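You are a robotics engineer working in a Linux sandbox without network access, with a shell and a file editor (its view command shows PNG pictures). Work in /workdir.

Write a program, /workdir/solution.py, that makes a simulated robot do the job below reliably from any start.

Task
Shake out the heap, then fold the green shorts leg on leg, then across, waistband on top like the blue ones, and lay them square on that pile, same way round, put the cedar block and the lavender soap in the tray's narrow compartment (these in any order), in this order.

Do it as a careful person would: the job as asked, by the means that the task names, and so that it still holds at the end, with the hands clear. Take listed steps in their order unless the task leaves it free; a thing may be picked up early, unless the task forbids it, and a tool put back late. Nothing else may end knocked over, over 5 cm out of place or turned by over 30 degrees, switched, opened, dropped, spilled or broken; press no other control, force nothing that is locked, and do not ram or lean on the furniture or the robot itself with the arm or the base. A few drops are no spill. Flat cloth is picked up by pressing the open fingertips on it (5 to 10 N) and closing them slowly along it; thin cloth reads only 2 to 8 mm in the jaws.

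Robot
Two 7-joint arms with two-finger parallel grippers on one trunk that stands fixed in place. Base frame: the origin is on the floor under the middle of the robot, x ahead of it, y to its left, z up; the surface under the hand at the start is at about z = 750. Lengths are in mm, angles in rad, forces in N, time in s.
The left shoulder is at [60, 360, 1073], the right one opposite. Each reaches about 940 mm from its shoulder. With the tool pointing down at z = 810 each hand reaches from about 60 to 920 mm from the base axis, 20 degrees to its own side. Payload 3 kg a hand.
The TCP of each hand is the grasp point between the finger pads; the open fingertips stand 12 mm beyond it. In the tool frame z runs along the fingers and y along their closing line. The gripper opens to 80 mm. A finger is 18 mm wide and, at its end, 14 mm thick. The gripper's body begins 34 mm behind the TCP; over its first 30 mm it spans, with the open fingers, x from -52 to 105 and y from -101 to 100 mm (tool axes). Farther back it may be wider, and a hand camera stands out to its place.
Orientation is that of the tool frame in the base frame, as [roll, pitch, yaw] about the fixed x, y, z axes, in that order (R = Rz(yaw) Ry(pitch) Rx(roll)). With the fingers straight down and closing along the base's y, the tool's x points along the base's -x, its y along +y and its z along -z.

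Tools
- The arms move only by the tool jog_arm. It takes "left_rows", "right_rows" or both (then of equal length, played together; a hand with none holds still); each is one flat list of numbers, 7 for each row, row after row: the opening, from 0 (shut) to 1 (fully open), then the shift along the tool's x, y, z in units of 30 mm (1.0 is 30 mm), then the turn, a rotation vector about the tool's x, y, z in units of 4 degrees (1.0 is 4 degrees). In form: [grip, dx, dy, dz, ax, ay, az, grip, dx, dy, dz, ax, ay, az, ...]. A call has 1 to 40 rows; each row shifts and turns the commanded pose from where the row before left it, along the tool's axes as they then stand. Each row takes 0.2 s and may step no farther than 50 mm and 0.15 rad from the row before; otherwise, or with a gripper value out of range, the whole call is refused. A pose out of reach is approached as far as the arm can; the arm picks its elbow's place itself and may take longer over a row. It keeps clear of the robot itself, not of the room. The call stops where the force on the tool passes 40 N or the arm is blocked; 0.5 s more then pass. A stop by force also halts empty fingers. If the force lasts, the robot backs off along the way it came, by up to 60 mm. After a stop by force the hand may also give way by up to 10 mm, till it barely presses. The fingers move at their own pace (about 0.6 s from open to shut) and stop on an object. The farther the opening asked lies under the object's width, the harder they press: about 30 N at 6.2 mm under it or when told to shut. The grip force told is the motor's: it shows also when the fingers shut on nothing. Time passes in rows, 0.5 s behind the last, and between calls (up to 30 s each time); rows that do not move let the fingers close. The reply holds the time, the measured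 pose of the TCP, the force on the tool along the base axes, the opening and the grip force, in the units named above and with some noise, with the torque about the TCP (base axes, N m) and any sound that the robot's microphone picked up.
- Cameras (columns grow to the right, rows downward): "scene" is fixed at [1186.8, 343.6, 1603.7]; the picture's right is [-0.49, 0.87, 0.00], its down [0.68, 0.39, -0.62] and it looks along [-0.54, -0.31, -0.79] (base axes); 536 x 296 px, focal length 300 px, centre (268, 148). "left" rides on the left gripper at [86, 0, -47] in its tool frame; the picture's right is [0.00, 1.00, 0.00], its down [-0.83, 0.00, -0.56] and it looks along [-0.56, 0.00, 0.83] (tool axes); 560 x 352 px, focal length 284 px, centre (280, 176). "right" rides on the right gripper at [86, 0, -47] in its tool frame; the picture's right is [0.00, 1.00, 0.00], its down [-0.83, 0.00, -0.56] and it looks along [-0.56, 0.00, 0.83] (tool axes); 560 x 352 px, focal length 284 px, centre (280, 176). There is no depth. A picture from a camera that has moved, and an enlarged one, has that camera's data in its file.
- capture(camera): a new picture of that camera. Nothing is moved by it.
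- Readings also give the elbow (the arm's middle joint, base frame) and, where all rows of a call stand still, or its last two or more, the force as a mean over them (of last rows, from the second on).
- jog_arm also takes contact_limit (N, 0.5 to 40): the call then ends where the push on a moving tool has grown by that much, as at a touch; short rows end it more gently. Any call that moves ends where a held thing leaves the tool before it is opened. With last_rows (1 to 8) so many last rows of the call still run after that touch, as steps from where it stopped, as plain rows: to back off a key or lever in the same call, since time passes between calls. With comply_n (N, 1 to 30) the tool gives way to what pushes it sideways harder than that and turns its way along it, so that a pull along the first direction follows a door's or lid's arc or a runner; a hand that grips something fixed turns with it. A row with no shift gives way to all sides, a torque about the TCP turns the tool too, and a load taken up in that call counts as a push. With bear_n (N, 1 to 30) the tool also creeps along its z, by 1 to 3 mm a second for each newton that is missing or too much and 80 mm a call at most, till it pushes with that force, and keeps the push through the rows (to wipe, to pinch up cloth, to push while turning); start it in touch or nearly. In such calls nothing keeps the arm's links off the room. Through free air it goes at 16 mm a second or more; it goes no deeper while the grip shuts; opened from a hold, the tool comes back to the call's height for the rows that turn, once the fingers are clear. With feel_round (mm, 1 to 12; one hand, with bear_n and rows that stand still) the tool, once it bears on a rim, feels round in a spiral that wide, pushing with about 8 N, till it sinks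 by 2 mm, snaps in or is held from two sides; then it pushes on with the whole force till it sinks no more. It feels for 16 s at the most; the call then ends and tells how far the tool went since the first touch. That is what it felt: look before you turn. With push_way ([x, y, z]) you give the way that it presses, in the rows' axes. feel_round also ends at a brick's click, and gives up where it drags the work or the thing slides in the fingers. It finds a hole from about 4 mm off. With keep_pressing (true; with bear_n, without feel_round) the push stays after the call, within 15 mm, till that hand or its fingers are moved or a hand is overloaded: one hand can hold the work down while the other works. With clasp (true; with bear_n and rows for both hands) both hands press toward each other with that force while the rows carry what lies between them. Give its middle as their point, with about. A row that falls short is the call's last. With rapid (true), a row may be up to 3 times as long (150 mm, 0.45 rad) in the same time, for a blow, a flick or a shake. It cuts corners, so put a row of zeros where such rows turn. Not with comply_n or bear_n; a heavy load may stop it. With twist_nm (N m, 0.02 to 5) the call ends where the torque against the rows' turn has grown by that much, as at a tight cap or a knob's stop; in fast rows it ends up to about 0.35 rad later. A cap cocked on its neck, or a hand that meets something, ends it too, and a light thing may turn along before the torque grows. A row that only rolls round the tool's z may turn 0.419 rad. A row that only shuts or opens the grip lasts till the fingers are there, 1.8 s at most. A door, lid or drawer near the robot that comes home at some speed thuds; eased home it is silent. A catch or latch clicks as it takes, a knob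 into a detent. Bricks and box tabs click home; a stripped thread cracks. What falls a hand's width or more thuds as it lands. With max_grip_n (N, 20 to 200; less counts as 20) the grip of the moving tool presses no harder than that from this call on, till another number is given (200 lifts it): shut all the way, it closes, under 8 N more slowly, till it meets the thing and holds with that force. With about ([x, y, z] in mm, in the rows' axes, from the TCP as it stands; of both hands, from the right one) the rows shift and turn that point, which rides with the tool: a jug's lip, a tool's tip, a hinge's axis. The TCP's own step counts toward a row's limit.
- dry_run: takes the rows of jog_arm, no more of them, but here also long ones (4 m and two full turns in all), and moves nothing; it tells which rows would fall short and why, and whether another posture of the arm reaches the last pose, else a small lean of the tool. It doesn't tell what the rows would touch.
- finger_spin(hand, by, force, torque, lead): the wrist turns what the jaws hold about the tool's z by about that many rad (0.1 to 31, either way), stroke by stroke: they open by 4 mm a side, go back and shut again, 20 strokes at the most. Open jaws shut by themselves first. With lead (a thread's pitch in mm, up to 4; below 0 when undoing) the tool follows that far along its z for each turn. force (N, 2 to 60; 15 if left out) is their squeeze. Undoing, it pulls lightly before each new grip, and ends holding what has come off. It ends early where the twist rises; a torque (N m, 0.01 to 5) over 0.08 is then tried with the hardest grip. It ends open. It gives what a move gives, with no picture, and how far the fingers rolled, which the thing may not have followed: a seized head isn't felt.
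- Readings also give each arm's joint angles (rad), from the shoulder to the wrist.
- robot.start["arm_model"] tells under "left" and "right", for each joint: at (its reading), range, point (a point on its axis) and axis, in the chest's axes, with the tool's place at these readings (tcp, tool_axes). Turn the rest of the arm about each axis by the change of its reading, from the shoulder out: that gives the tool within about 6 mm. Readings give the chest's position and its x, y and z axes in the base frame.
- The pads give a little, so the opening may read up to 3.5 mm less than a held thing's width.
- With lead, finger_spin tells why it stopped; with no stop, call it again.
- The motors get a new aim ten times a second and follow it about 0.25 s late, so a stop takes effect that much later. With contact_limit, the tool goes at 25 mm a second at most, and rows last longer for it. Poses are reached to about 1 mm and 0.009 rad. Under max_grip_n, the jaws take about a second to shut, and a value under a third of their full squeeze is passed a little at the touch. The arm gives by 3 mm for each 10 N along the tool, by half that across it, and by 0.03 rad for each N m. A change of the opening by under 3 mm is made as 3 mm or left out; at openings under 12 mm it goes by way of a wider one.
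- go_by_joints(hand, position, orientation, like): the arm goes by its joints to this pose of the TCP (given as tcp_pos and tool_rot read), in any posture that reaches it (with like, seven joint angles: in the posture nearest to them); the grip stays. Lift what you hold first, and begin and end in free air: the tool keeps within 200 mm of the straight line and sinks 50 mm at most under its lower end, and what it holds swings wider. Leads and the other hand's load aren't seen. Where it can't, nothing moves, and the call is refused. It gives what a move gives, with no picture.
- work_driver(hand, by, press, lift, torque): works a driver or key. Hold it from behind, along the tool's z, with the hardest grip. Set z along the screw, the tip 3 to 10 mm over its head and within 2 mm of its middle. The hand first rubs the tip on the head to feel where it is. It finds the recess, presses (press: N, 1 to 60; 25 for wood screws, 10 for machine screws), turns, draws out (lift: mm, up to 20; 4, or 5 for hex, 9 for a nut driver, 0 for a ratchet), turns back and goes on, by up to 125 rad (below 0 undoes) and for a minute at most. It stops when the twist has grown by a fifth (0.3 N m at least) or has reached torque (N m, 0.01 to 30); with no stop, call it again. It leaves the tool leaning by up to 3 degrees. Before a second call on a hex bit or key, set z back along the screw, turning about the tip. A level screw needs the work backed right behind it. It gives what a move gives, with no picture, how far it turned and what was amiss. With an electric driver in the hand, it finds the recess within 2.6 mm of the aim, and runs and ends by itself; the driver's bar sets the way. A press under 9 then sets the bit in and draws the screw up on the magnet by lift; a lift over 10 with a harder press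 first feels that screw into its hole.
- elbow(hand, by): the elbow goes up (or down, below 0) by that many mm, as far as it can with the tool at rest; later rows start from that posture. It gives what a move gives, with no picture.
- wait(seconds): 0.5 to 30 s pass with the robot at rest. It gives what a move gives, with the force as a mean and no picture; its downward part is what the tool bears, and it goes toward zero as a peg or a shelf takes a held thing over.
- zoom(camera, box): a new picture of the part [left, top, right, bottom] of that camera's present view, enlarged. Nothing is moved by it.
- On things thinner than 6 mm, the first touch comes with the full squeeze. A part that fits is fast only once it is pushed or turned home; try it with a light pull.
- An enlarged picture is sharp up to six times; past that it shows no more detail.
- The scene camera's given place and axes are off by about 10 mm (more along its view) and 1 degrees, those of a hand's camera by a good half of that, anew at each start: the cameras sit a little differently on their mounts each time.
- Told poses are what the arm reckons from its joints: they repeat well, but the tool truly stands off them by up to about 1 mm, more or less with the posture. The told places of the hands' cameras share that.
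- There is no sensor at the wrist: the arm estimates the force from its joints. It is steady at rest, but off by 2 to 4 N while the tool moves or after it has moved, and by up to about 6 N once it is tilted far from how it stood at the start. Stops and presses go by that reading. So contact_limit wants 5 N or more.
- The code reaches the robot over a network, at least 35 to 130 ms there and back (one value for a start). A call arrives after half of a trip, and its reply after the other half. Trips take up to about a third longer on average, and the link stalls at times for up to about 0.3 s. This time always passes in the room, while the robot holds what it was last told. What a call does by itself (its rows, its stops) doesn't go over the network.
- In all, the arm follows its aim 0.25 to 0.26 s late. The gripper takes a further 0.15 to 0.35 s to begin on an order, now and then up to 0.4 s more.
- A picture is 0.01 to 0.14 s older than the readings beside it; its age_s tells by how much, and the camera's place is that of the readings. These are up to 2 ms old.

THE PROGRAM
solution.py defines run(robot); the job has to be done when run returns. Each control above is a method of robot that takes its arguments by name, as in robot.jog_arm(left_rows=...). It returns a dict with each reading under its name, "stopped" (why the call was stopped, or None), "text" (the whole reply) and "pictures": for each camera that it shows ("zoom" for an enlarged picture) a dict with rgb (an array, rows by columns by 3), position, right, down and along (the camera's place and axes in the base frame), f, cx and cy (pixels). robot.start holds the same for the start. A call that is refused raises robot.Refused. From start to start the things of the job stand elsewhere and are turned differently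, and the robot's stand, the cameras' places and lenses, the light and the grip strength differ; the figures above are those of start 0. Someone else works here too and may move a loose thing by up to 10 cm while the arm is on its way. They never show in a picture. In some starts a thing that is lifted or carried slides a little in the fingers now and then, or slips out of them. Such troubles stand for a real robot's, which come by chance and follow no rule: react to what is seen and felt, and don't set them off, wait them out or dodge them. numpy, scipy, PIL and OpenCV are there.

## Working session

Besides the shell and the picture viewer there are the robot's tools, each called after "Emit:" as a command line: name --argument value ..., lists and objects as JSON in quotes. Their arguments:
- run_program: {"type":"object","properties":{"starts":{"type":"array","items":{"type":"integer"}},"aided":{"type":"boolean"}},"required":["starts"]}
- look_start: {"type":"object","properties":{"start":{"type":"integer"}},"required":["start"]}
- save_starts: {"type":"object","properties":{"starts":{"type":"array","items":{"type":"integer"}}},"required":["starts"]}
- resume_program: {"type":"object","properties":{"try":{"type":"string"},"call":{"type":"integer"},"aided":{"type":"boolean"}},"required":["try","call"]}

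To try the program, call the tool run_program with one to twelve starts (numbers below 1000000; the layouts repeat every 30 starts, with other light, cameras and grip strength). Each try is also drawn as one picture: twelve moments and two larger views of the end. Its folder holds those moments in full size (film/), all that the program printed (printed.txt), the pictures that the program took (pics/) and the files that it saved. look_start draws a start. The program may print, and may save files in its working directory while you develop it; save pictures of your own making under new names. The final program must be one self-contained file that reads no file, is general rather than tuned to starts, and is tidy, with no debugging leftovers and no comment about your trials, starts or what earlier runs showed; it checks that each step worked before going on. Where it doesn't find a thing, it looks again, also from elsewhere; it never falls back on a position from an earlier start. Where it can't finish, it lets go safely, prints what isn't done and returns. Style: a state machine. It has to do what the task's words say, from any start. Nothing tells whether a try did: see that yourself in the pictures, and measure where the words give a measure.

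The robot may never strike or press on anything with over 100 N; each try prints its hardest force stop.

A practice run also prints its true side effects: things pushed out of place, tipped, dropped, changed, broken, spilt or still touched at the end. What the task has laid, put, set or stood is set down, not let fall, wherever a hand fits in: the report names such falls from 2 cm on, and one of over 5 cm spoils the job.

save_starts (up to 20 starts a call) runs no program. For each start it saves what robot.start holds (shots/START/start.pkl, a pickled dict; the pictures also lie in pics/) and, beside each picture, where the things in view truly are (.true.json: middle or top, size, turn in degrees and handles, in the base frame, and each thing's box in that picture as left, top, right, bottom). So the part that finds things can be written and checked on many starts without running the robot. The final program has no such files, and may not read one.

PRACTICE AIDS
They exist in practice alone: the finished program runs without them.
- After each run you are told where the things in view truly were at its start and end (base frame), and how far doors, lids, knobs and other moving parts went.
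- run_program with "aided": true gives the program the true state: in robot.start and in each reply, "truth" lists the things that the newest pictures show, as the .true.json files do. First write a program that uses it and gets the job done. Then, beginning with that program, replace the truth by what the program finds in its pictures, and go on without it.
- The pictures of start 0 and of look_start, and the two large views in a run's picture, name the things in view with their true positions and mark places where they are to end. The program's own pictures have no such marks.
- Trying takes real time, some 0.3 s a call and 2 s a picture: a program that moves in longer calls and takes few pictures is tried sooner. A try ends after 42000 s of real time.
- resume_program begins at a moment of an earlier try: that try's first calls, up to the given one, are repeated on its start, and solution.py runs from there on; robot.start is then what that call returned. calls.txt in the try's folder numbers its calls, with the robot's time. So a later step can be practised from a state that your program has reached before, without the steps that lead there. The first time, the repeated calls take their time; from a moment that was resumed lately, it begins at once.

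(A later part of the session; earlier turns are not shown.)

```bash
cd /workdir; cat dev/cloth.py; cat dev/e16.py; cat dev/mock.py; cat dev/e12m.py dev/e12.py; cat dev/b.sh dev/mk.sh
```

```text
# ---------------------------------------------------------------- the shorts

def mirrored(half):
    return half + [(x, -y) for x, y in half[::-1] if y]


class Shape:
    """An outline of the shorts: the origin is the middle of the waist, the legs point to -x."""

    def __init__(self, corners):
        self.corners = np.array(corners, float)
        edges = zip(self.corners, np.roll(self.corners, -1, 0))
        self.outline = np.vstack([np.linspace(a, b, int(np.linalg.norm(b - a) / 2), False) for a, b in edges])
        self.tree = cKDTree(self.outline)
        moments = cv2.moments(self.corners.astype(np.float32))
        self.area = moments["m00"]
        self.middle = np.array([moments["m10"], moments["m01"]]) / self.area


WAIST, HEM, LENGTH = 195.0, 277.0, 462.0
FOLD_AT = 260.0            # from the waist to the cross fold
ONE_SIDE = [(0, 0), (0, WAIST), (-40, WAIST + 2), (-130, 236), (-260, 266), (-LENGTH, HEM), (-442, 33), (-265, 14),
            (-250, 0)]
FLAT = Shape(mirrored(ONE_SIDE))
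TUCKED = Shape(mirrored([(-18, 0), (0, 167), (-35, 158), (-200, 208), (-450, 250), (-465, 60), (-285, 12),
                         (-280, 0)]))
STRADDLED = Shape(mirrored([(4, 0), (0, 187), (-45, 190), (-150, 232), (-260, 255), (-440, 282), (-448, 255),
                            (-285, 0)]))
LEG_ON_LEG = Shape([(x, -y) for x, y in ONE_SIDE])
PACKET = Shape([(0, 0), (0, -192), (-40, -194), (-72, -210), (-72, -286), (-268, -274), (-268, 0)])


class Corner:
    """A tip of the cloth's outline and the way into the cloth from there."""

    def __init__(self, tip, inward):
        self.tip, self.inward = np.array(tip, float), unit(inward)


class Cloth:
    """The shorts as they lie, seen from above."""

    def __init__(self, pic, grid, mask):
        self.pic = pic
        self.points = grid.xy[mask]
        self.outline = grid.outline(mask)
        self.area = grid.area(mask)
        self.cell = grid.cell
        self.middle = grid.xy.reshape(-1, 2)[np.argmax(ndimage.distance_transform_edt(mask))]
        self.sparse = grid.xy[::3, ::3][mask[::3, ::3]]

    def around(self, point, radius):
        return self.points[np.linalg.norm(self.points - point, axis=1) < radius]

    def corner_at(self, tip):
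        return Corner(tip, self.around(tip, 50.0).mean(0) - tip)

    def corner(self, outward, near=None, radius=80.0):
        """The outline's farthest tip in a direction, within the radius if a place is named."""
        outline = self.outline
        if near is not None:
            distance = np.linalg.norm(outline - near, axis=1)
            outline = outline[distance < max(radius, distance.min() + 20.0)]
        reach = outline @ unit(outward)
        best = outline[np.argmax(reach)]
        level = (reach > reach.max() - 3.0) & (np.linalg.norm(outline - best, axis=1) < 30.0)
        return self.corner_at(outline[level].mean(0))

    def tips(self):
        """The outline's corners, the sharpest first."""
        outline = self.outline[::3]
        fullness = np.array([(np.linalg.norm(self.sparse - p, axis=1) < 45.0).sum() for p in outline])
        fullness = fullness * (3 * self.cell) ** 2 / (np.pi * 45.0 ** 2)
        tips = []
        for i in np.argsort(fullness):
            if fullness[i] < 0.45 and all(np.linalg.norm(outline[i] - t.tip) > 70.0 for t in tips):
                tips.append(self.corner_at(outline[i]))
        return tips

    def spans(self, first, second):
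        """Whether the cloth fills the straight line between two corners."""
        line = np.linspace(first.tip + 15.0 * first.inward, second.tip + 15.0 * second.inward, 20)
        return cKDTree(self.sparse).query(line)[0].max() < 12.0

    def fit(self, shape):
        """The mean gap between the shape's outline and the cloth's at their best match, and that frame."""
        tree, seen, drawn = cKDTree(self.outline), self.outline[::7], shape.outline[::7]

        def frame(pose):
            return Frame(pose[:2] - Frame([0.0, 0.0], pose[2]).world(shape.middle), wrap(pose[2]))

        def gaps(pose):
            placed = frame(pose)
            return np.concatenate([shape.tree.query(placed.local(seen))[0], tree.query(placed.world(drawn))[0]])

        poses = [np.array([*self.sparse.mean(0), yaw]) for yaw in range(0, 360, 10)]
        means = np.array([gaps(pose).mean() for pose in poses])
        lows = [i for i in np.argsort(means) if means[i] <= min(means[i - 1], means[(i + 1) % 36])]
        fits = [optimize.least_squares(gaps, poses[i], loss="soft_l1", f_scale=10.0, x_scale=[1.0, 1.0, 0.2],
                                       max_nfev=12) for i in lows[:3]]
        best = min(fits, key=lambda fit: fit.fun.mean())
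        return best.fun.mean(), frame(best.x)

    def waist_corner(self, frame, side):
        return self.corner(np.array([1.0, 0.75 * side]) @ frame.axes, frame.world([0.0, WAIST * side]))

    def hem_corner(self, frame, side):
        return self.corner(np.array([-1.0, 0.75 * side]) @ frame.axes, frame.world([-450.0, 260.0 * side]))

    def cross_line(self, frame):
        """Where the line of the cross fold meets the middle fold of shorts that lie leg on leg, and its length."""
        local = frame.local(self.outline)
        waist = np.median(local[(local[:, 0] > -90.0) & (abs(local[:, 1] + WAIST / 2) < 60.0), 0])
        band = local[abs(local[:, 0] - waist + FOLD_AT - 8.0) < 14.0, 1]
        fold, seam = np.median(band[band > -100.0]), np.median(band[band < -100.0])
        return np.array([waist - FOLD_AT, fold]), fold - seam

    def overhang(self, shape, frame):
        """How far the cloth sticks out beyond the shape's hull at the most."""
        hull = cv2.convexHull(shape.corners.astype(np.float32))
        return -min(cv2.pointPolygonTest(hull, (float(x), float(y)), True) for x, y in frame.local(self.outline))

    def rolled_back(self, frame, waist):
        """A waistband whose upper layer has rolled back draws its corners in and shows as a ridge."""
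        corners = np.mean([frame.local(self.waist_corner(frame, side).tip)[0] for side in (1, -1)])
        strip = Map(waist - 120.0, waist - 40.0, -90.0, 90.0, 1.5)
        strip.xy = frame.world(strip.xy)
        light = strip.view(self.pic, colours(self.pic)[..., 2].copy(), TABLE_Z + 5.0)
        ridges = abs(ndimage.gaussian_filter(light, (1.5, 8.0), order=(1, 0))).mean(1)
        return corners < waist + 10.0 and ridges[20:].mean() - ridges[:20].mean() > 0.01

    def middle_line(self, frame):
        """Where to pinch the waistband's middle and the gap between the legs; None if the band is rolled over."""
        local = frame.local(self.outline)
        gap = local[(abs(local[:, 1]) < 70.0) & (abs(local[:, 0] + 300.0) < 120.0)]
        crotch = gap[gap[:, 0] > gap[:, 0].max() - 5.0].mean(0) if len(gap) else np.array([-250.0, 0.0])
        waist = np.median(local[(abs(local[:, 1] - crotch[1]) < 25.0) & (local[:, 0] > -120.0), 0])
        if waist - crotch[0] < 250.0 or self.rolled_back(frame, waist):
            return None
        between = np.array([min(crotch[0] - 20.0, -340.0), crotch[1]])
        while between[0] < crotch[0] - 20.0:
            row = gap[abs(gap[:, 0] - between[0]) < 4.0, 1]
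            if len(row) == 0 or np.ptp(row) < 58.0:
                between[1] = (row.min() + row.max()) / 2 if len(row) else between[1]
                break
            between[0] += 5.0
        return frame.world([waist - 32.0, 0.7 * crotch[1] - 6.0]), frame.world(between)


def find_cloth(pic, grid, least=8000.0, z=TABLE_Z + 5.0):
    mask = cloth_mask(grid, pic, z)
    return Cloth(pic, grid, mask) if grid.area(mask) > least else None


def hanging_length(pic, hand_pos):
    """How far the cloth reaches down from the hand, in a picture taken from the side."""
    rows, columns = np.nonzero(largest(ndimage.binary_opening(likeness(pic, "green") > 0, iterations=2)))
    if len(rows) < 500:
        return None
    ways = ((columns[:, None] - pic["cx"]) * pic["right"] + (rows[:, None] - pic["cy"]) * pic["down"]
            + pic["f"] * pic["along"])
    toward = unit((hand_pos - pic["position"])[:2])
    depth = (hand_pos - pic["position"])[:2] @ toward / np.maximum(ways[:, :2] @ toward, 1.0)
    return hand_pos[2] - np.percentile(pic["position"][2] + depth * ways[:, 2], 0.1)


# ---------------------------------------------------------------- grasps

def clearance(pos, rot, opening, obstacles):
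    """The least gap from the gripper's body to the table and from body or fingers to an obstacle."""
    fingers = [[x, s * (opening / 2 + y), TIP] for x in (-9, 9) for s in (-1, 1) for y in (0, 16)]
    points = pos + np.vstack([BODY, fingers]) @ rot.T
    heights = points[:, 2] - TABLE_Z
    return min([heights[:len(BODY)].min()]
               + [np.hypot(box.distance(points), np.maximum(heights - box.size[2], 0.0)).min()
                  for box in obstacles])


def attainable(hand, pos, rot):
    stretch, roll = wrist_state(hand, pos, rot)
    return WRIST_NEAR < stretch < WRIST_REACH and -198.0 < roll < 108.0


class Pinch:
    """Where and how a hand stands to pinch up cloth, and by how much it is to turn later."""

    def __init__(self, xy, yaw, lean, opening, floor, later):
        self.xy, self.yaw, self.opening = np.array(xy, float), yaw, opening
        self.tilt = direction(yaw) * lean
        self.rot = orientation(yaw, self.tilt)
        self.pos = at(xy, floor + 9.0 * abs(np.sin(np.radians(lean)))) - self.rot[:, 2] * TIP
        self.later, self.corner, self.bite = later, None, 0.0


def plan_pinch(hand, xy, closing, obstacles, later=0.0, leeway=90.0, opening=76.0, floor=TABLE_Z,
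               facing=None):
    """The most upright pinch that closes near the given heading and leaves room for a later turn."""
    azimuth = heading(at(xy, 0.0) - SHOULDER[hand])
    options = []
    for off in np.arange(-leeway, leeway + 1.0, 10.0):
        for flip in (90.0, -90.0):
            yaw = wrist_yaw(hand, at(xy, 0.0), closing + off + flip)
            strain = max(abs(yaw + t - azimuth + 45.0 * SIDE[hand]) for t in (0.0, later))
            for lean in (0, 5, -5, 10, -10, 14, -15, -20, -25, -30, -35, -40):
                cost = 0.6 * abs(off) + abs(lean) + 0.04 * strain + max(strain - 135.0, 0.0)
                if facing is not None and abs(wrap(yaw - facing)) > 100.0:
                    cost += 20.0
                options.append((cost, yaw, lean))
    for _, yaw, lean in sorted(options):
        pinch = Pinch(xy, yaw, lean, opening, floor, later)
        if attainable(hand, pinch.pos, pinch.rot) and clearance(pinch.pos, pinch.rot, opening, obstacles) > 6.0:
            return pinch
    return None


class Carry:
    """How the right hand takes a block, and how it stands to set it down."""

    def __init__(self, take, put, width):
        self.take, self.put, self.width = take, put, width


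def plan_carry(block, spot, floor, near_block, near_spot):
    """Grips across the block's width if there is room, else across its length; the block stays level."""
    outward = unit(block.origin - SHOULDER["right"][:2])
    options = [(cost + abs(lean) + 3.0 * side + 2.0 * abs(off), quarter, spare, flip + off, lean, side, end)
               for cost, quarter, spare in ((0, 0, 24), (8, 0, 16), (25, 90, 14), (40, 0, 10))
               for flip in (0, 180) for off in (0, -10, 10) for end in (90, -90)
               for lean in (0, -10, 10, -20, -25, -30) for side in (0, 4, 8, 12, 16)]
    for _, quarter, spare, flip, lean, side, end in sorted(options):
        opening = min(block.size[0 if quarter else 1] + spare, 80.0)
        pos = at(block.origin, TABLE_Z + TIP + 5.0 + opening / 2 * np.sin(np.radians(side)))
        yaw = wrist_yaw("right", pos, block.yaw + quarter + flip)
        slant = np.array([lean, side * np.sign(direction(yaw + 90.0) @ outward)])
        take = Way(pos, yaw, slant @ Frame(pos, yaw).axes, opening / 80.0)
        pos = at(spot.world([0.0, 10.0 if quarter else 1.0]), pos[2] + floor)
        yaw = wrist_yaw("right", pos, spot.yaw + end)
        put = Way(pos, yaw, slant @ Frame(pos, yaw).axes)
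        if all(attainable("right", way.pos, orientation(way.yaw, way.tilt))
               and way.pos[2] > lowest_height(orientation(way.yaw, way.tilt))
               and clearance(way.pos, orientation(way.yaw, way.tilt), opening, boxes) > 4.0
               for way, boxes in ((take, near_block), (put, near_spot))):
            return Carry(take, put, block.size[0 if quarter else 1])
    return None

def run(robot):
    job=Job(robot); A=job.arms; job.near=390.; job.left=452.; A.tag='dry'
    job.tray=Box([585,-407],0,TRAY); job.pile=Frame([720,-297],0)
    job.overview()
    far=([790.,130,1330.],[595.,130,750.],-180.)
    job.travel({'left':view('left',*far)})
    first=True
    for xl,y in ((860,140),(830,140),(800,140),(775,140),(830,175),(860,175)):
      for fl,fr in ((180.,0.),(180.,180.),(0.,0.),(0.,180.)):
        P={h:plan_pinch(h,np.array([x,y]),90.,[job.tray],90.0,0.0,80.0,facing=f) for h,x,f in(('left',xl,fl),('right',xl-295,fr))}
        if not all(P.values()): dlog(xl,y,fl,fr,'no plan'); continue
        wish=dict(A.wish)
        T=A.plan({h:[Way(p.pos+75*UP,p.yaw,p.tilt,1.0),Way(p.pos)] for h,p in P.items()},100.,17.); A.wish=wish
        r=robot.dry_run(**{h+'_rows':A.rows(h,t) for h,t in T.items()})
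        if first: dlog(r.keys()); first=False
        dlog(xl,y,fl,fr,[(round(p.yaw),p.tilt.round()) for p in P.values()],len(T['left']),r['text'][:300].replace('\n',' / '))
import sys,pickle,numpy as np,cv2,json,os,importlib.util
from scipy.spatial.transform import Rotation as Rot
class Refused(Exception): pass
class Mock:
    Refused=Refused
    def __init__(s,start=1,render=None):
        s.start=pickle.load(open(f'/workdir/shots/{start}/start.pkl','rb')); s.m=s.start['arm_model']
        s.truth=json.load(open(f'/workdir/shots/{start}/pics/000_scene.true.json'))['things']; s.start['truth']=s.truth
        s.q={h:np.array(s.m[h]['at']) for h in s.m}; s.clock=0; s.g={h:80. for h in s.m}; s.poly=None; s.no=start
        s.cmd={h:s.fk(h,s.q[h])[:2] for h in s.m}; s.n=0
    def fk(s,h,q):
        m=s.m[h]; R=np.eye(3); t=np.zeros(3); ax=[];pt=[]
        for i in range(7):
            a=np.array(m['axis'][i]); p=np.array(m['point'][i]); ax.append(R@a); pt.append(R@p+t)
            Q=Rot.from_rotvec(a/np.linalg.norm(a)*(q[i]-m['at'][i])).as_matrix(); t=t+R@(p-Q@p); R=R@Q
        p=R@np.array(m['tcp'])+t; T=Rot.from_matrix(R@np.array(m['tool_axes']).T).as_matrix()
        J=np.array([np.r_[np.cross(a,p-b),a*300] for a,b in zip(ax,pt)]).T
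        return p+[0,0,1073],T,J,pt
    def ik(s,h,p,R):
        q=s.q[h].copy(); lo,hi=np.array(s.m[h]['range']).T; lo=lo.copy(); lo[3]=0.55
        for it in range(25):
            P,T,J,_=s.fk(h,q); e=np.r_[p-P,Rot.from_matrix(R@T.T).as_rotvec()*300]
            if it>2 and np.abs(e).max()<.2: break
            Ji=J.T@np.linalg.inv(J@J.T+100*np.eye(6)); n=np.zeros(7); n[2]=-.05*q[2]*(it<3)
            q=np.clip(q+np.clip(Ji@e+(np.eye(7)-Ji@J)@n,-.2,.2),lo,hi)
        s.q[h]=q; return np.linalg.norm(e[:3]),np.linalg.norm(e[3:])/300
    def reply(s):
        r={'stopped':None,'text':'','pictures':{},'clock':s.clock,'truth':s.truth}
        for h in s.m:
            p,R=s.fk(h,s.q[h])[:2]
            r.update({h+'_tcp_pos':p.tolist(),h+'_tool_rot':Rot.from_matrix(R).as_euler('xyz').tolist(),h+'_finger_gap':round(max(s.g[h],4),1),h+'_force':[0,0,0],h+'_gripper_force':0,h+'_joint angles':s.q[h].tolist()})
        return r
    def jog_arm(s,left_rows=None,right_rows=None,**k):
        s.n+=1; rows={h:np.array(r).reshape(-1,7) for h,r in (('left',left_rows),('right',right_rows)) if r is not None}
        n={len(r) for r in rows.values()}; assert len(n)==1; n=n.pop(); assert 1<=n<=40
        lim=3 if k.get('rapid') else 1; worst={}; near=1e9; bend=9; s.closest=(1e9,)
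        for i in range(n):
            for h,r in rows.items():
                g,d,w=r[i,0],r[i,1:4]*30,r[i,4:]*np.radians(4)
                assert 0<=g<=1 and np.linalg.norm(d)<=50*lim and np.linalg.norm(w)<=.15*lim,(h,i,g,d,w)
                p,R=s.cmd[h]; s.cmd[h]=(p+R@d,R@Rot.from_rotvec(w).as_matrix()); s.g[h]=g*80 if g>0 else s.shut()
                e=s.ik(h,*s.cmd[h])
                if e[0]>3 or e[1]>.03: worst[h]=(i,n,np.round(e,2),s.cmd[h][0].round(),s.q[h].round(2))
            near=min(near,s.clearance()); bend=min(bend,s.q['left'][5],s.q['right'][5])
        if worst: print('call',s.n,'SHORT',worst)
        if bend<.25: print('call',s.n,'WRIST',round(bend,2))
        if near<float(os.environ.get('NEAR',15)): print('call',s.n,'NEAR',round(near),[s.cmd[h][0].round() for h in s.m],*s.closest[1:])
        for h in worst: s.cmd[h]=s.fk(h,s.q[h])[:2]
        s.clock+=n*.2+.6; return s.reply()
    def go_by_joints(s,hand,position,orientation,like):
        s.n+=1; s.q[hand]=np.array(like,float)
        for _ in range(6): s.ik(hand,*s.cmd[hand])
        s.clock+=3; return s.reply()
    def shut(s): return 4.
    def clearance(s):
        B={}
        for h in s.m:
            p,R,_,pt=s.fk(h,s.q[h]); pt=[x+[0,0,1073] for x in pt]
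            b=[(pt[3]+(pt[4]-pt[3])*t,60) for t in np.linspace(0,1,6)]+[(p-R[:,2]*z,50) for z in (130,170,210,260)]+[(p+R@[0,y,-65],33) for y in (-70,-35,0,35,70)]+[(p+R@[80,0,-55],28),(p,10)]
            B[h]=(np.array([x[0] for x in b]),np.array([x[1] for x in b]))
        D=np.linalg.norm(B['left'][0][:,None]-B['right'][0][None],axis=2)-B['left'][1][:,None]-B['right'][1][None]; i,j=np.unravel_index(D.argmin(),D.shape)
        if D.min()<s.closest[0]: s.closest=(D.min().round(),i,j,B['left'][0][i].round(),B['right'][0][j].round())
        return D.min()
    def wait(s,seconds): s.n+=1; s.clock+=seconds; return s.reply()
    def cam(s,c):
        if c=='scene': return dict(s.start['pictures']['scene'])
        p,R=s.fk(c,s.q[c])[:2]
        return dict(position=p+R@[86,0,-47],right=R@[0,1,0],down=R@[-.8268,0,-.5625],along=R@[-.5625,0,.8268],f=283.5,cx=280.,cy=176.,rgb=np.zeros((352,560,3),np.uint8))
    def draw(s,pic):
        im=np.full(pic['rgb'].shape,(90,50,25),np.uint8); T={}
        for t in s.truth[::-1]: T[t['name']]=t
        def fill(P,z,c):
            P=np.c_[np.array(P,float)[:,:2],np.broadcast_to(z,len(P))]
            P=np.vstack([np.linspace(a,b,30) for a,b in zip(P,np.roll(P,-1,0))])-pic['position']; d=P@pic['along']; P=P[d>25]; d=d[d>25]
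            if len(d)>2: cv2.fillPoly(im,[np.clip(np.c_[pic['cx']+pic['f']*(P@pic['right'])/d-.5,pic['cy']+pic['f']*(P@pic['down'])/d-.5]*16,-3e5,3e5).astype(np.int32)],c,cv2.LINE_AA,4)
        def rect(t,size=None,off=(0,0)):
            a=np.radians(t['yaw']); R=np.array([[np.cos(a),np.sin(a)],[-np.sin(a),np.cos(a)]])
            return np.array(t['centre'][:2])+(np.array([[1,1],[-1,1],[-1,-1],[1,-1]])*np.array(size or t['size'][:2])/2+off)@R
        dx=50*(s.no==23); fill([[340+dx,502-dx],[340+dx,-800],[1100,-800],[1100,502-dx]],750,(150,148,143))
        fill(rect(T['pine linen tray']),774,(225,195,130))
        fill(rect(max([t for t in s.truth if 'blue' in t['name']],key=lambda t:t['centre'][2]),(285,265),(-14,0)),786,(60,65,95))
        for n,c in(('cedar block',(205,130,85)),('lavender soap',(185,150,195))):
            for z in np.linspace(750,T[n]['foot_top_z'][1],8): fill(rect(T[n]),z,c)
        P=s.poly() if s.poly else None
        if P is not None: fill(P[0],P[1],(70,100,70))
        pic['rgb']=im; return pic
    def capture(s,camera):
        s.n+=1; r=s.reply(); r['pictures']={camera:s.draw(s.cam(camera))}; return r
    def zoom(s,camera,box):
        s.n+=1; p=s.cam(camera); H,W=p['rgb'].shape[:2]; k=min(W/(box[2]-box[0]),H/(box[3]-box[1]))
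        p['cx']=W/2+(p['cx']-(box[0]+box[2])/2)*k; p['cy']=H/2+(p['cy']-(box[1]+box[3])/2)*k; p['f']*=k
        r=s.reply(); r['pictures']={'zoom':s.draw(p)}; return r
def load_solution():
    os.makedirs('/tmp/mock',exist_ok=True); os.chdir('/tmp/mock')
    sp=importlib.util.spec_from_file_location('solution','/workdir/solution.py'); m=importlib.util.module_from_spec(sp); sp.loader.exec_module(m); return m
if __name__=='__main__':
    m=load_solution()
    for st in sys.argv[1:]:
        r=Mock(int(st))
        if hasattr(m,'mock_setup'): m.mock_setup(r)
        m.run(r); print('clock',r.clock,'calls',r.n)

JOB=[]
def mock_setup(r):
    r.start['pictures']={'scene':r.start['pictures']['scene']}
    def poly():
        j=JOB[0]; t=j.arms.tag; n=j.visits['look']
        if j.tray is None: return None
        f=Frame([j.near+480,j.tray.corners()[:,1].max()+320],0)
        if t in('take_tail','change_hold'): return [[480,-20],[560,60],[600,330],[480,330],[430,80]],755
        if t=='shake_out': x,y=r.cmd['left'][0][:2]; return [[x-50,y],[x+50,y],[x+50,y],[x-50,y]],np.array([1460,1460,840,840])
        if t=='check_legs' or j.lays[-1]=='legs' and t=='look': return Frame([j.near+55,j.left-90],90).world(LEG_ON_LEG.corners),755
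        if t in('check_pile',): return j.pile.world(PACKET.corners+(40*(j.visits['check_pile']==1),0)),800
        if t.endswith(('block','blocks')): return None
        l=j.lays[-1]
        if l=='heap': return [[480,0],[680,30],[700,200],[520,230],[450,120]],755
        if l=='ends': return f.world([[0,250],[-30,0],[0,-250],[-330,-100],[-300,200]]),755
        if l=='hems': return Frame(f.world([-420,0]),180).world(STRADDLED.corners),755
        if l=='waist': return f.world(FLAT.corners),755
    r.poly=poly
    r.shut=lambda:JOB[0].carry.width if JOB[0].arms.tag.endswith('_block') else 4.
    jog=r.jog_arm
    def jog2(**k):
        out=jog(**k); j=JOB[0]
        if j.arms.tag=='put_block' and 'contact_limit' in k:
            for t in r.truth:
                if t['name']==j.loose[0]: t['centre']=list(r.cmd['right'][0]); t['yaw']=90.*(j.carry.width<50); t['foot_top_z']=[756,779]
        return out
    r.jog_arm=jog2
def run(robot):
    job=Job(robot); JOB[:]=[job]; job.run()

LIMIT=750
#!/bin/bash
cd /workdir; dev/mk.sh dev/core.py dev/vis.py dev/cal.py dev/cloth.py dev/job.py dev/dbg.py dev/dbg2.py "$@"
#!/bin/bash
cd /workdir; cat "$@" > solution.py; python3 -m py_compile solution.py
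```

```bash
cd /workdir; cat dev/vis.py dev/cal.py; cat dev/dbg.py dev/dbg2.py; cat dev/d.sh; ls runs | tail -30; cat runs/025*/printed.txt 2>/dev/null | head -30 | cut -c1-400
```

```text
# ---------------------------------------------------------------- seeing

class Map:
    """A grid on a level plane; rows run along x, columns along y."""

    def __init__(self, x0, x1, y0, y1, cell):
        self.origin, self.cell = np.array([x0, y0], float), float(cell)
        self.xy = np.stack(np.meshgrid(np.arange(x0, x1, cell), np.arange(y0, y1, cell), indexing="ij"), -1)

    def view(self, pic, layer, z, outside=0.0):
        """A layer of the picture as it lies on the plane at height z."""
        points = np.concatenate([self.xy, np.full(self.xy.shape[:2] + (1,), z)], -1)
        pixels = (project(pic, points) - 0.5).astype(np.float32)
        return cv2.remap(layer, pixels[..., 0], pixels[..., 1], cv2.INTER_LINEAR,
                         borderMode=cv2.BORDER_CONSTANT, borderValue=outside)

    def outline(self, mask):
        contours = cv2.findContours(mask.astype(np.uint8), cv2.RETR_EXTERNAL, cv2.CHAIN_APPROX_NONE)[0]
        return self.origin + max(contours, key=cv2.contourArea)[:, 0, ::-1] * self.cell

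    def area(self, mask):
        return mask.sum() * self.cell ** 2

    def opened(self, mask, width):
        size = int(width / self.cell) | 1
        return cv2.morphologyEx(mask.astype(np.uint8), cv2.MORPH_OPEN, np.ones((size, size), np.uint8)) > 0


class Frame:
    """A place and a heading on the table."""

    def __init__(self, origin, yaw):
        self.origin, self.yaw = np.array(origin[:2], float), float(yaw)
        self.axes = np.stack([direction(yaw), direction(yaw + 90.0)])

    def world(self, local):
        return self.origin + np.asarray(local, float) @ self.axes

    def local(self, world):
        return (np.asarray(world, float)[..., :2] - self.origin) @ self.axes.T


class Box(Frame):
    """A box that stands on the table; its size is along its heading, across it and up."""

    def __init__(self, origin, yaw, size):
        super().__init__(origin, yaw)
        self.size = np.array(size, float)

    def corners(self):
        return self.world(np.array([[1, 1], [-1, 1], [-1, -1], [1, -1]]) * self.size[:2] / 2)

    def distance(self, points):
        return np.linalg.norm(np.maximum(abs(self.local(points)) - self.size[:2] / 2, 0.0), axis=-1)


def colours(pic):
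    """Log ratios green/red and green/blue, and log brightness, each relative to the grey table."""
    logs = np.log(cv2.GaussianBlur(pic["rgb"].astype(np.float32), (0, 0), 0.7) + 6.0)
    layers = np.dstack([logs[..., 1] - logs[..., 0], logs[..., 1] - logs[..., 2], logs[..., 1]])
    some = layers[::4, ::4].reshape(-1, 3)
    grey = some[(abs(some[:, 0] + 0.02) < 0.1) & (abs(some[:, 1] - 0.06) < 0.12) & (some[:, 2] > 4.4)]
    table = np.median(grey, 0) if len(grey) > 200 else np.array([-0.02, 0.07, 5.0])
    return layers - table.astype(np.float32)


def likeness(pic, stuff):
    """Above zero where the picture has that stuff's colour, in warm light or in cool."""
    red, blue, light = np.moveaxis(colours(pic), -1, 0)
    green, warm = 0.6 * red + 0.4 * blue, blue - red
    tests = {"green": (green - 0.07, red + 0.01),
             "blue": (-warm - 0.17, -0.3 - light, 0.03 - green),
             "pine": (warm + 0.35 * light - 0.15,),
             "cedar": (warm - 0.25, warm + 0.3 * light - 0.24, 0.01 - green, light + 2.2),
             "soap": (-green - 0.06, 0.14 - warm, light + 1.4),
             "table": (0.38 - warm, light + 1.15)}
    return np.min(tests[stuff], 0)


def largest(mask):
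    labels, count = ndimage.label(mask)
    if count == 0:
        return mask
    return labels == 1 + np.argmax(np.bincount(labels.ravel())[1:])


def coloured(grid, pic, stuff, z, margin=0.0):
    return grid.opened(grid.view(pic, likeness(pic, stuff), z, -1.0) > margin, 5.0)


def cloth_mask(grid, pic, z):
    return ndimage.binary_fill_holes(largest(coloured(grid, pic, "green", z)))


def rectangle(points):
    """The smallest rectangle round the points, headed within 45 degrees of the base's x."""
    yaw = wrap(cv2.minAreaRect(points.astype(np.float32))[2], 90.0)
    frame = Frame([0.0, 0.0], yaw)
    low, high = frame.local(points).min(0), frame.local(points).max(0)
    return Box(frame.world((low + high) / 2), yaw, [*(high - low), 0.0])


def find_table(pic):
    """The x of the table's near edge and the y of its left edge."""
    grid = Map(220, 900, -100, 760, 2)
    top = largest(grid.opened(coloured(grid, pic, "table", TABLE_Z), 30.0))
    if grid.area(top) < 1e5:
        return None
    near = np.percentile(np.argmax(top, 0)[top.sum(0) > 100], 25)
    left = np.percentile((top.shape[1] - np.argmax(top[:, ::-1], 1))[top.sum(1) > 100], 75)
    return grid.origin + np.array([near, left]) * grid.cell


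def find_tray(pic, near):
    """Fits the tray's rim to the outline of the wood and of what lies in it."""
    grid = Map(near + 4, near + 620, -820, 60, 1.5)
    z = TABLE_Z + TRAY[2]
    wood = grid.view(pic, likeness(pic, "pine"), z, -1.0) > 0
    parts = wood | coloured(grid, pic, "blue", z) | coloured(grid, pic, "green", z)
    filled = largest(grid.opened(ndimage.binary_fill_holes(~grid.opened(~parts, 10.0)), 20.0))
    core = largest(grid.opened(filled, 190.0))
    if grid.area(core) < 0.5 * TRAY[0] * TRAY[1]:
        return None
    outline, guess = grid.outline(filled)[::2], rectangle(grid.outline(core))

    def misfit(pose):
        return (abs(Frame(pose[:2], pose[2]).local(outline)) - TRAY[:2] / 2 - pose[3]).max(1)

    pose = np.array([*guess.origin, guess.yaw, 0.0])
    for scale in (6.0, 2.0):
        pose = optimize.least_squares(misfit, pose, loss="cauchy", f_scale=scale).x
    tray = Box(pose[:2], pose[2], TRAY)
    rim = tray.local(outline[abs(misfit(pose)) < 4.0]) / (TRAY[:2] / 2)
    sides = np.concatenate([(rim > 0.95).sum(0), (rim < -0.95).sum(0)]) * 2 * grid.cell
    return tray if np.sort(sides)[1] > 150.0 and sides.sum() > 1.2 * TRAY[:2].sum() and abs(pose[3]) < 8.0 else None


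def find_pile(pic, tray):
    """The top pair's frame: at the corner of its waistband and its middle fold, x toward the waistband."""
    grid = Map(tray.origin[0] - 220, tray.origin[0] + 220, tray.origin[1] - 270, tray.origin[1] + 270, 1)
    blue = largest(coloured(grid, pic, "blue", PILE_Z) & (tray.distance(grid.xy) == 0))
    if grid.area(blue) < 0.6 * FOLDED[0] * FOLDED[1]:
        return None
    seen = rectangle(grid.outline(blue))
    return Frame(seen.world(seen.size[:2] / 2), seen.yaw)


def find_block(pic, name, grid, allowed, floor=TABLE_Z, tolerance=6.0):
    """Fits the block's box to each patch of its colour and returns the best fit, if it is good."""
    size = np.array(BLOCKS[name][1])
    patches = []
    for margin in (0.0, 0.025):
        labels, count = ndimage.label(coloured(grid, pic, BLOCKS[name][0], floor + size[2], margin) & allowed)
        areas = np.bincount(labels.ravel()) * grid.cell ** 2 / (size[0] * size[1])
        patches += [labels == n for n in range(1, count + 1) if 0.6 < areas[n] < 2.6]
    ways = np.stack([direction(a) for a in range(0, 360, 10)], 1)
    eye, shrink = pic["position"][:2], 1.0 - size[2] / (pic["position"][2] - floor)
    best = (tolerance, None)
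    for patch in patches:
        outline = grid.outline(patch)
        extent = (outline @ ways).max(0)

        def misfit(pose):
            top = Box(pose[:2], pose[2], size).corners()
            return (np.vstack([top, eye + (top - eye) * shrink]) @ ways).max(0) - 1.0 - extent

        for yaw in (0.0, 45.0, 90.0, 135.0):
            fit = optimize.least_squares(misfit, [*outline.mean(0), yaw], loss="soft_l1", f_scale=2.0)
            if np.std(fit.fun) + 0.4 * abs(np.mean(fit.fun)) < best[0]:
                best = np.std(fit.fun) + 0.4 * abs(np.mean(fit.fun)), Box(fit.x[:2], fit.x[2], size)
    return best[1]


def remounted(pic, error):
    """The picture with its camera shifted (mm) and turned (degrees) in the camera's own axes."""
    axes = np.stack([pic["right"], pic["down"], pic["along"]], 1).astype(float)
    turned = axes @ Rotation.from_rotvec(np.radians(error[3:])).as_matrix()
    return dict(pic, position=pic["position"] + axes @ error[:3],
                right=turned[:, 0], down=turned[:, 1], along=turned[:, 2])


def rays(pic, pixels):
    ways = unproject(pic, pixels, TABLE_Z) - pic["position"]
    return ways / np.linalg.norm(ways, axis=-1, keepdims=True)


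def common_marks(first, second):
    """Pixels of the same marks in two pictures, matched in their views from above."""
    grid = Map(330, 960, -680, 380, 1.5)
    views, seen = [], True
    for pic in (first, second):
        light = np.log(pic["rgb"].astype(np.float32).mean(2) + 15.0)
        clear = np.ones_like(light)
        clear[int(0.82 * len(clear)):] = 0.0
        view = grid.view(pic, light, TABLE_Z + 15.0)
        views.append(cv2.GaussianBlur(view, (0, 0), 1.0) - cv2.GaussianBlur(view, (0, 0), 6.0))
        seen = seen & (grid.view(pic, clear, TABLE_Z + 15.0) > 0.99)
    half, search = 10, 20
    seen = ndimage.binary_erosion(seen, np.ones((1, 2 * half + 15)))
    seen = ndimage.binary_erosion(seen, np.ones((2 * half + 15, 1)))
    seen[:half + search], seen[-half - search - 1:] = False, False
    seen[:, :half + search], seen[:, -half - search - 1:] = False, False
    spots = cv2.goodFeaturesToTrack(views[0], 250, 0.004, 9, mask=seen.astype(np.uint8), blockSize=9)
    pairs = []
    for col, row in [] if spots is None else spots[:, 0].astype(int):
        patch, field = (view[row - r:row + r + 1, col - r:col + r + 1]
                        for view, r in zip(views, (half, half + search)))
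        score = cv2.matchTemplate(field, patch, cv2.TM_CCOEFF_NORMED)
        i, j = np.unravel_index(np.argmax(score), score.shape)
        if score[i, j] < 0.75 or min(i, j) < 3 or max(i, j) > 2 * search - 3:
            continue
        rivals = score.copy()
        rivals[i - 3:i + 4, j - 3:j + 4] = -1.0
        if rivals.max() < score[i, j] - 0.06:
            peak = [k + 0.5 * (a - c) / (a - 2 * b + c) for k, (a, b, c) in
                    ((i, score[i - 1:i + 2, j]), (j, score[i, j - 1:j + 2]))]
            pairs.append([(row, col), np.add((row - search, col - search), peak)])
    xy = grid.origin + np.reshape(pairs, (-1, 2, 2)) * grid.cell
    points = np.concatenate([xy, np.full((len(xy), 2, 1), TABLE_Z + 15.0)], 2)
    return project(first, points[:, 0]), project(second, points[:, 1])


def mount_errors(views):
    """How each hand's camera sits off its told place: rays to the same mark have to meet."""
    links = [(a, b, *common_marks(views[a][1], views[b][1]))
             for a in range(len(views)) for b in range(a)]
    spread = np.tile([4.0, 4.0, 4.0, 0.5, 0.5, 0.5], 2)

    def misfit(errors):
        pics = [remounted(pic, errors.reshape(2, 6)[HANDS.index(hand)]) for hand, pic in views]
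        misses = [errors / spread]
        for a, b, here, there in links:
            normal = np.cross(rays(pics[a], here), rays(pics[b], there))
            normal /= np.maximum(np.linalg.norm(normal, axis=1, keepdims=True), 0.05)
            misses.append(normal @ (pics[a]["position"] - pics[b]["position"]))
        return np.concatenate(misses)

    errors = np.zeros(12)
    for scale in (5.0, 1.0):
        errors = optimize.least_squares(misfit, errors, loss="cauchy", f_scale=scale, x_scale=spread).x
    return dict(zip(HANDS, errors.reshape(2, 6)))

import time as _time, pickle as _pickle
_T0=_time.time(); _LOG=open('log.txt','w'); _DATA=[]
def dlog(*a):
    print(*a,file=_LOG,flush=True)
_call=Arms.call
def _logged(self,name,**k):
    r=_call(self,name,**k)
    self.n=getattr(self,'n',0)+1
    if name=='go_by_joints' or name=='capture' and getattr(self,'tag','') in('look','check_legs','check_pile'): dlog('  % joints',name,*[np.round(self.last[h+'_joint angles'],1) for h in HANDS])
    extra=[l for l in r['text'].split('\n') if not l.startswith(('stops so far','left_','right_','chest','clock','left joints','right joints','pictures'))]
    t=truth(r) or {}
    if name in('capture','zoom'):
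        for c,p in r['pictures'].items():
            _pickle.dump({'pic':p,'cam':k['camera'],'truth':r.get('truth'),'tcp':{h:(self.pos(h),self.rot(h),self.gap(h)) for h in HANDS},'tag':getattr(self,'tag','')},open(f'p{self.n:03d}.pkl','wb'))
        dlog(f"[{self.n}] {name} {k['camera']} {getattr(self,'tag','')}")
    else:
        f=lambda v:' '.join(f'{x:.0f}' for x in v)
        dlog(f"[{self.n} {r.get('clock',0):.1f}s {_time.time()-_T0:.0f}r] {getattr(self,'tag','')} "+' '.join(f"{h[0].upper()}({f(self.pos(h))}) g{self.gap(h)} f({f(self.force(h))})" for h in HANDS),'|',' / '.join(f(c) for c in t.get('own_corners',[])+[t.get('neck',[])]),t.get('lies_open',''),t.get('top_z',''),' '.join(extra)[:400])
    return r
Arms.call=_logged
_play=Arms.play
def _played(self,tracks,**o):
    ok=_play(self,tracks,**o)
    if not ok and not self.last['stopped']:
        dlog('  # OFF',{h:((self.pos(h)-t[-1][0]).round(),round(Rotation.from_matrix(t[-1][1].T@self.rot(h)).magnitude(),3),np.round(self.last[h+'_joint angles'],2)) for h,t in tracks.items()})
    return ok
Arms.play=_played
def truth(r,name='green shorts'):
    for x in r.get('truth') or []:
        if x['name']==name: return x
def variant(robot,n):
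    return int(abs(robot.start['left_tcp_pos'][0]*10+robot.start['right_tcp_pos'][1]*30))%n

def note(*a):
    with np.printoptions(precision=1,suppress=True):
        dlog('  #',*[round(float(x),2) if isinstance(x,float) else x for x in a])
LIMIT=1e9; STOP=lambda job,name:False
def _step(self,state):
    name=state.__name__; self.arms.tag='check_legs' if name=='look' and self.lays[-1]=='legs' else name
    if STOP(self,name): return None
    if self.arms.last.get('clock',0)>LIMIT and name in('look','fetch'): dlog('TIME'); return self.finish
    try: r=state()
    except (Mishap,ValueError,self.arms.robot.Refused) as m:
        note('MISHAP',name,m); r=self.recover
    if name in('look','check_legs') and r: note('->',r.__name__,self.hold if r.__name__ in('take_corners',) else '',self.lays[-3:],self.cloth and self.cloth.area)
    if name=='check_pile' and self.cloth:
        l=self.pile.local(self.cloth.outline); note('packet',l.min(0),l.max(0),self.cloth.area,self.neat)
    if name=='survey' and self.pile:
        room=dict(mount={h:self.mount[h].round(3).tolist() for h in HANDS},near=float(self.near),left=float(self.left),tray=[*self.tray.origin.round(1).tolist(),round(float(self.tray.yaw),2)],pile=[*self.pile.origin.round(1).tolist(),round(float(self.pile.yaw),2)],blocks={n:[*b.origin.round(1).tolist(),round(float(b.yaw),1)] for n,b in self.blocks.items()})
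        dlog('ROOM',room); _pickle.dump(room,open('room.pkl','wb'))
    if name=='put_block': note('put',self.block and self.tray.local(self.block.origin))
    return r
Job.step=_step
def _from(self,state):
    while state:
        self.visits[state.__name__]+=1; state=self.step(state)
Job.run_from=_from
_fit=Cloth.fit
def _fitted(self,shape):
    g,f=_fit(self,shape); note('fit',[k for k,v in globals().items() if v is shape][0],g,f.origin,f.yaw); return g,f
Cloth.fit=_fitted
_hl=hanging_length
def hanging_length(*a):
    r=_hl(*a); note('length',r); return r
_pb=Job.plan_block
def _planned(self,name,block):
    r=_pb(self,name,block); note('carry',name,block.origin,block.yaw,r and r.__dict__); return r
Job.plan_block=_planned
_aim=Job.aim
def _aimed(self,p):
    r=_aim(self,p); note('aim',*[x for h in p for x in (p[h].corner.tip,r[h].corner.tip)]); return r
Job.aim=_aimed
def furnish(job,room):
    job.mount={h:np.array(v) for h,v in room['mount'].items()}; job.near=room['near']; job.left=room['left']
    job.tray=Box(room['tray'][:2],room['tray'][2],TRAY); job.pile=Frame(room['pile'][:2],room['pile'][2])
    job.blocks={n:Box(b[:2],b[2],BLOCKS[n][1]) for n,b in room['blocks'].items()}; job.recover=job.let_go
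    _pickle.dump(room,open('room.pkl','wb'))
def snap(job,tag):
    old=getattr(job.arms,'tag',''); job.arms.tag=tag; job.arms.zoom('scene',[110,20,380,200]); job.arms.tag=old
Way.__repr__=lambda w:f'Way({np.round(w.pos)},{w.yaw:.0f},{np.round(w.tilt)},{w.grip})'
#!/bin/bash
t=$1; shift
for s in "$@"; do echo "== $s: $(grep -h '# ->\|MISHAP\|# length\|# packet\|OFF\|# fit' /workdir/runs/${t}_start$s/log.txt | sed -E 's/ *# //; s/fit (..)[A-Z_]* ([0-9]+)\.?[0-9]* \[.*\] (-?[0-9]+).*/\1\2@\3/; s/-> ([a-z_]+) ([a-z]*) .*/>\1 \2;/; s/take_corners //; s/length ([0-9]+).*/len\1/; s/OFF.*/OFF/' | tr '\n' ' ')"; done
022_start28
022_start4
022_start7
022_start8
023_start25
024_start34
024_start36
024_start37
024_start38
024_start40
024_start46
024_start51
024_start53
024_start55
024_start56
024_start58
024_start59
025_start53
026_start60
026_start61
026_start62
026_start63
026_start65
026_start69
026_start72
026_start74
026_start77
026_start79
026_start83
026_start87
```

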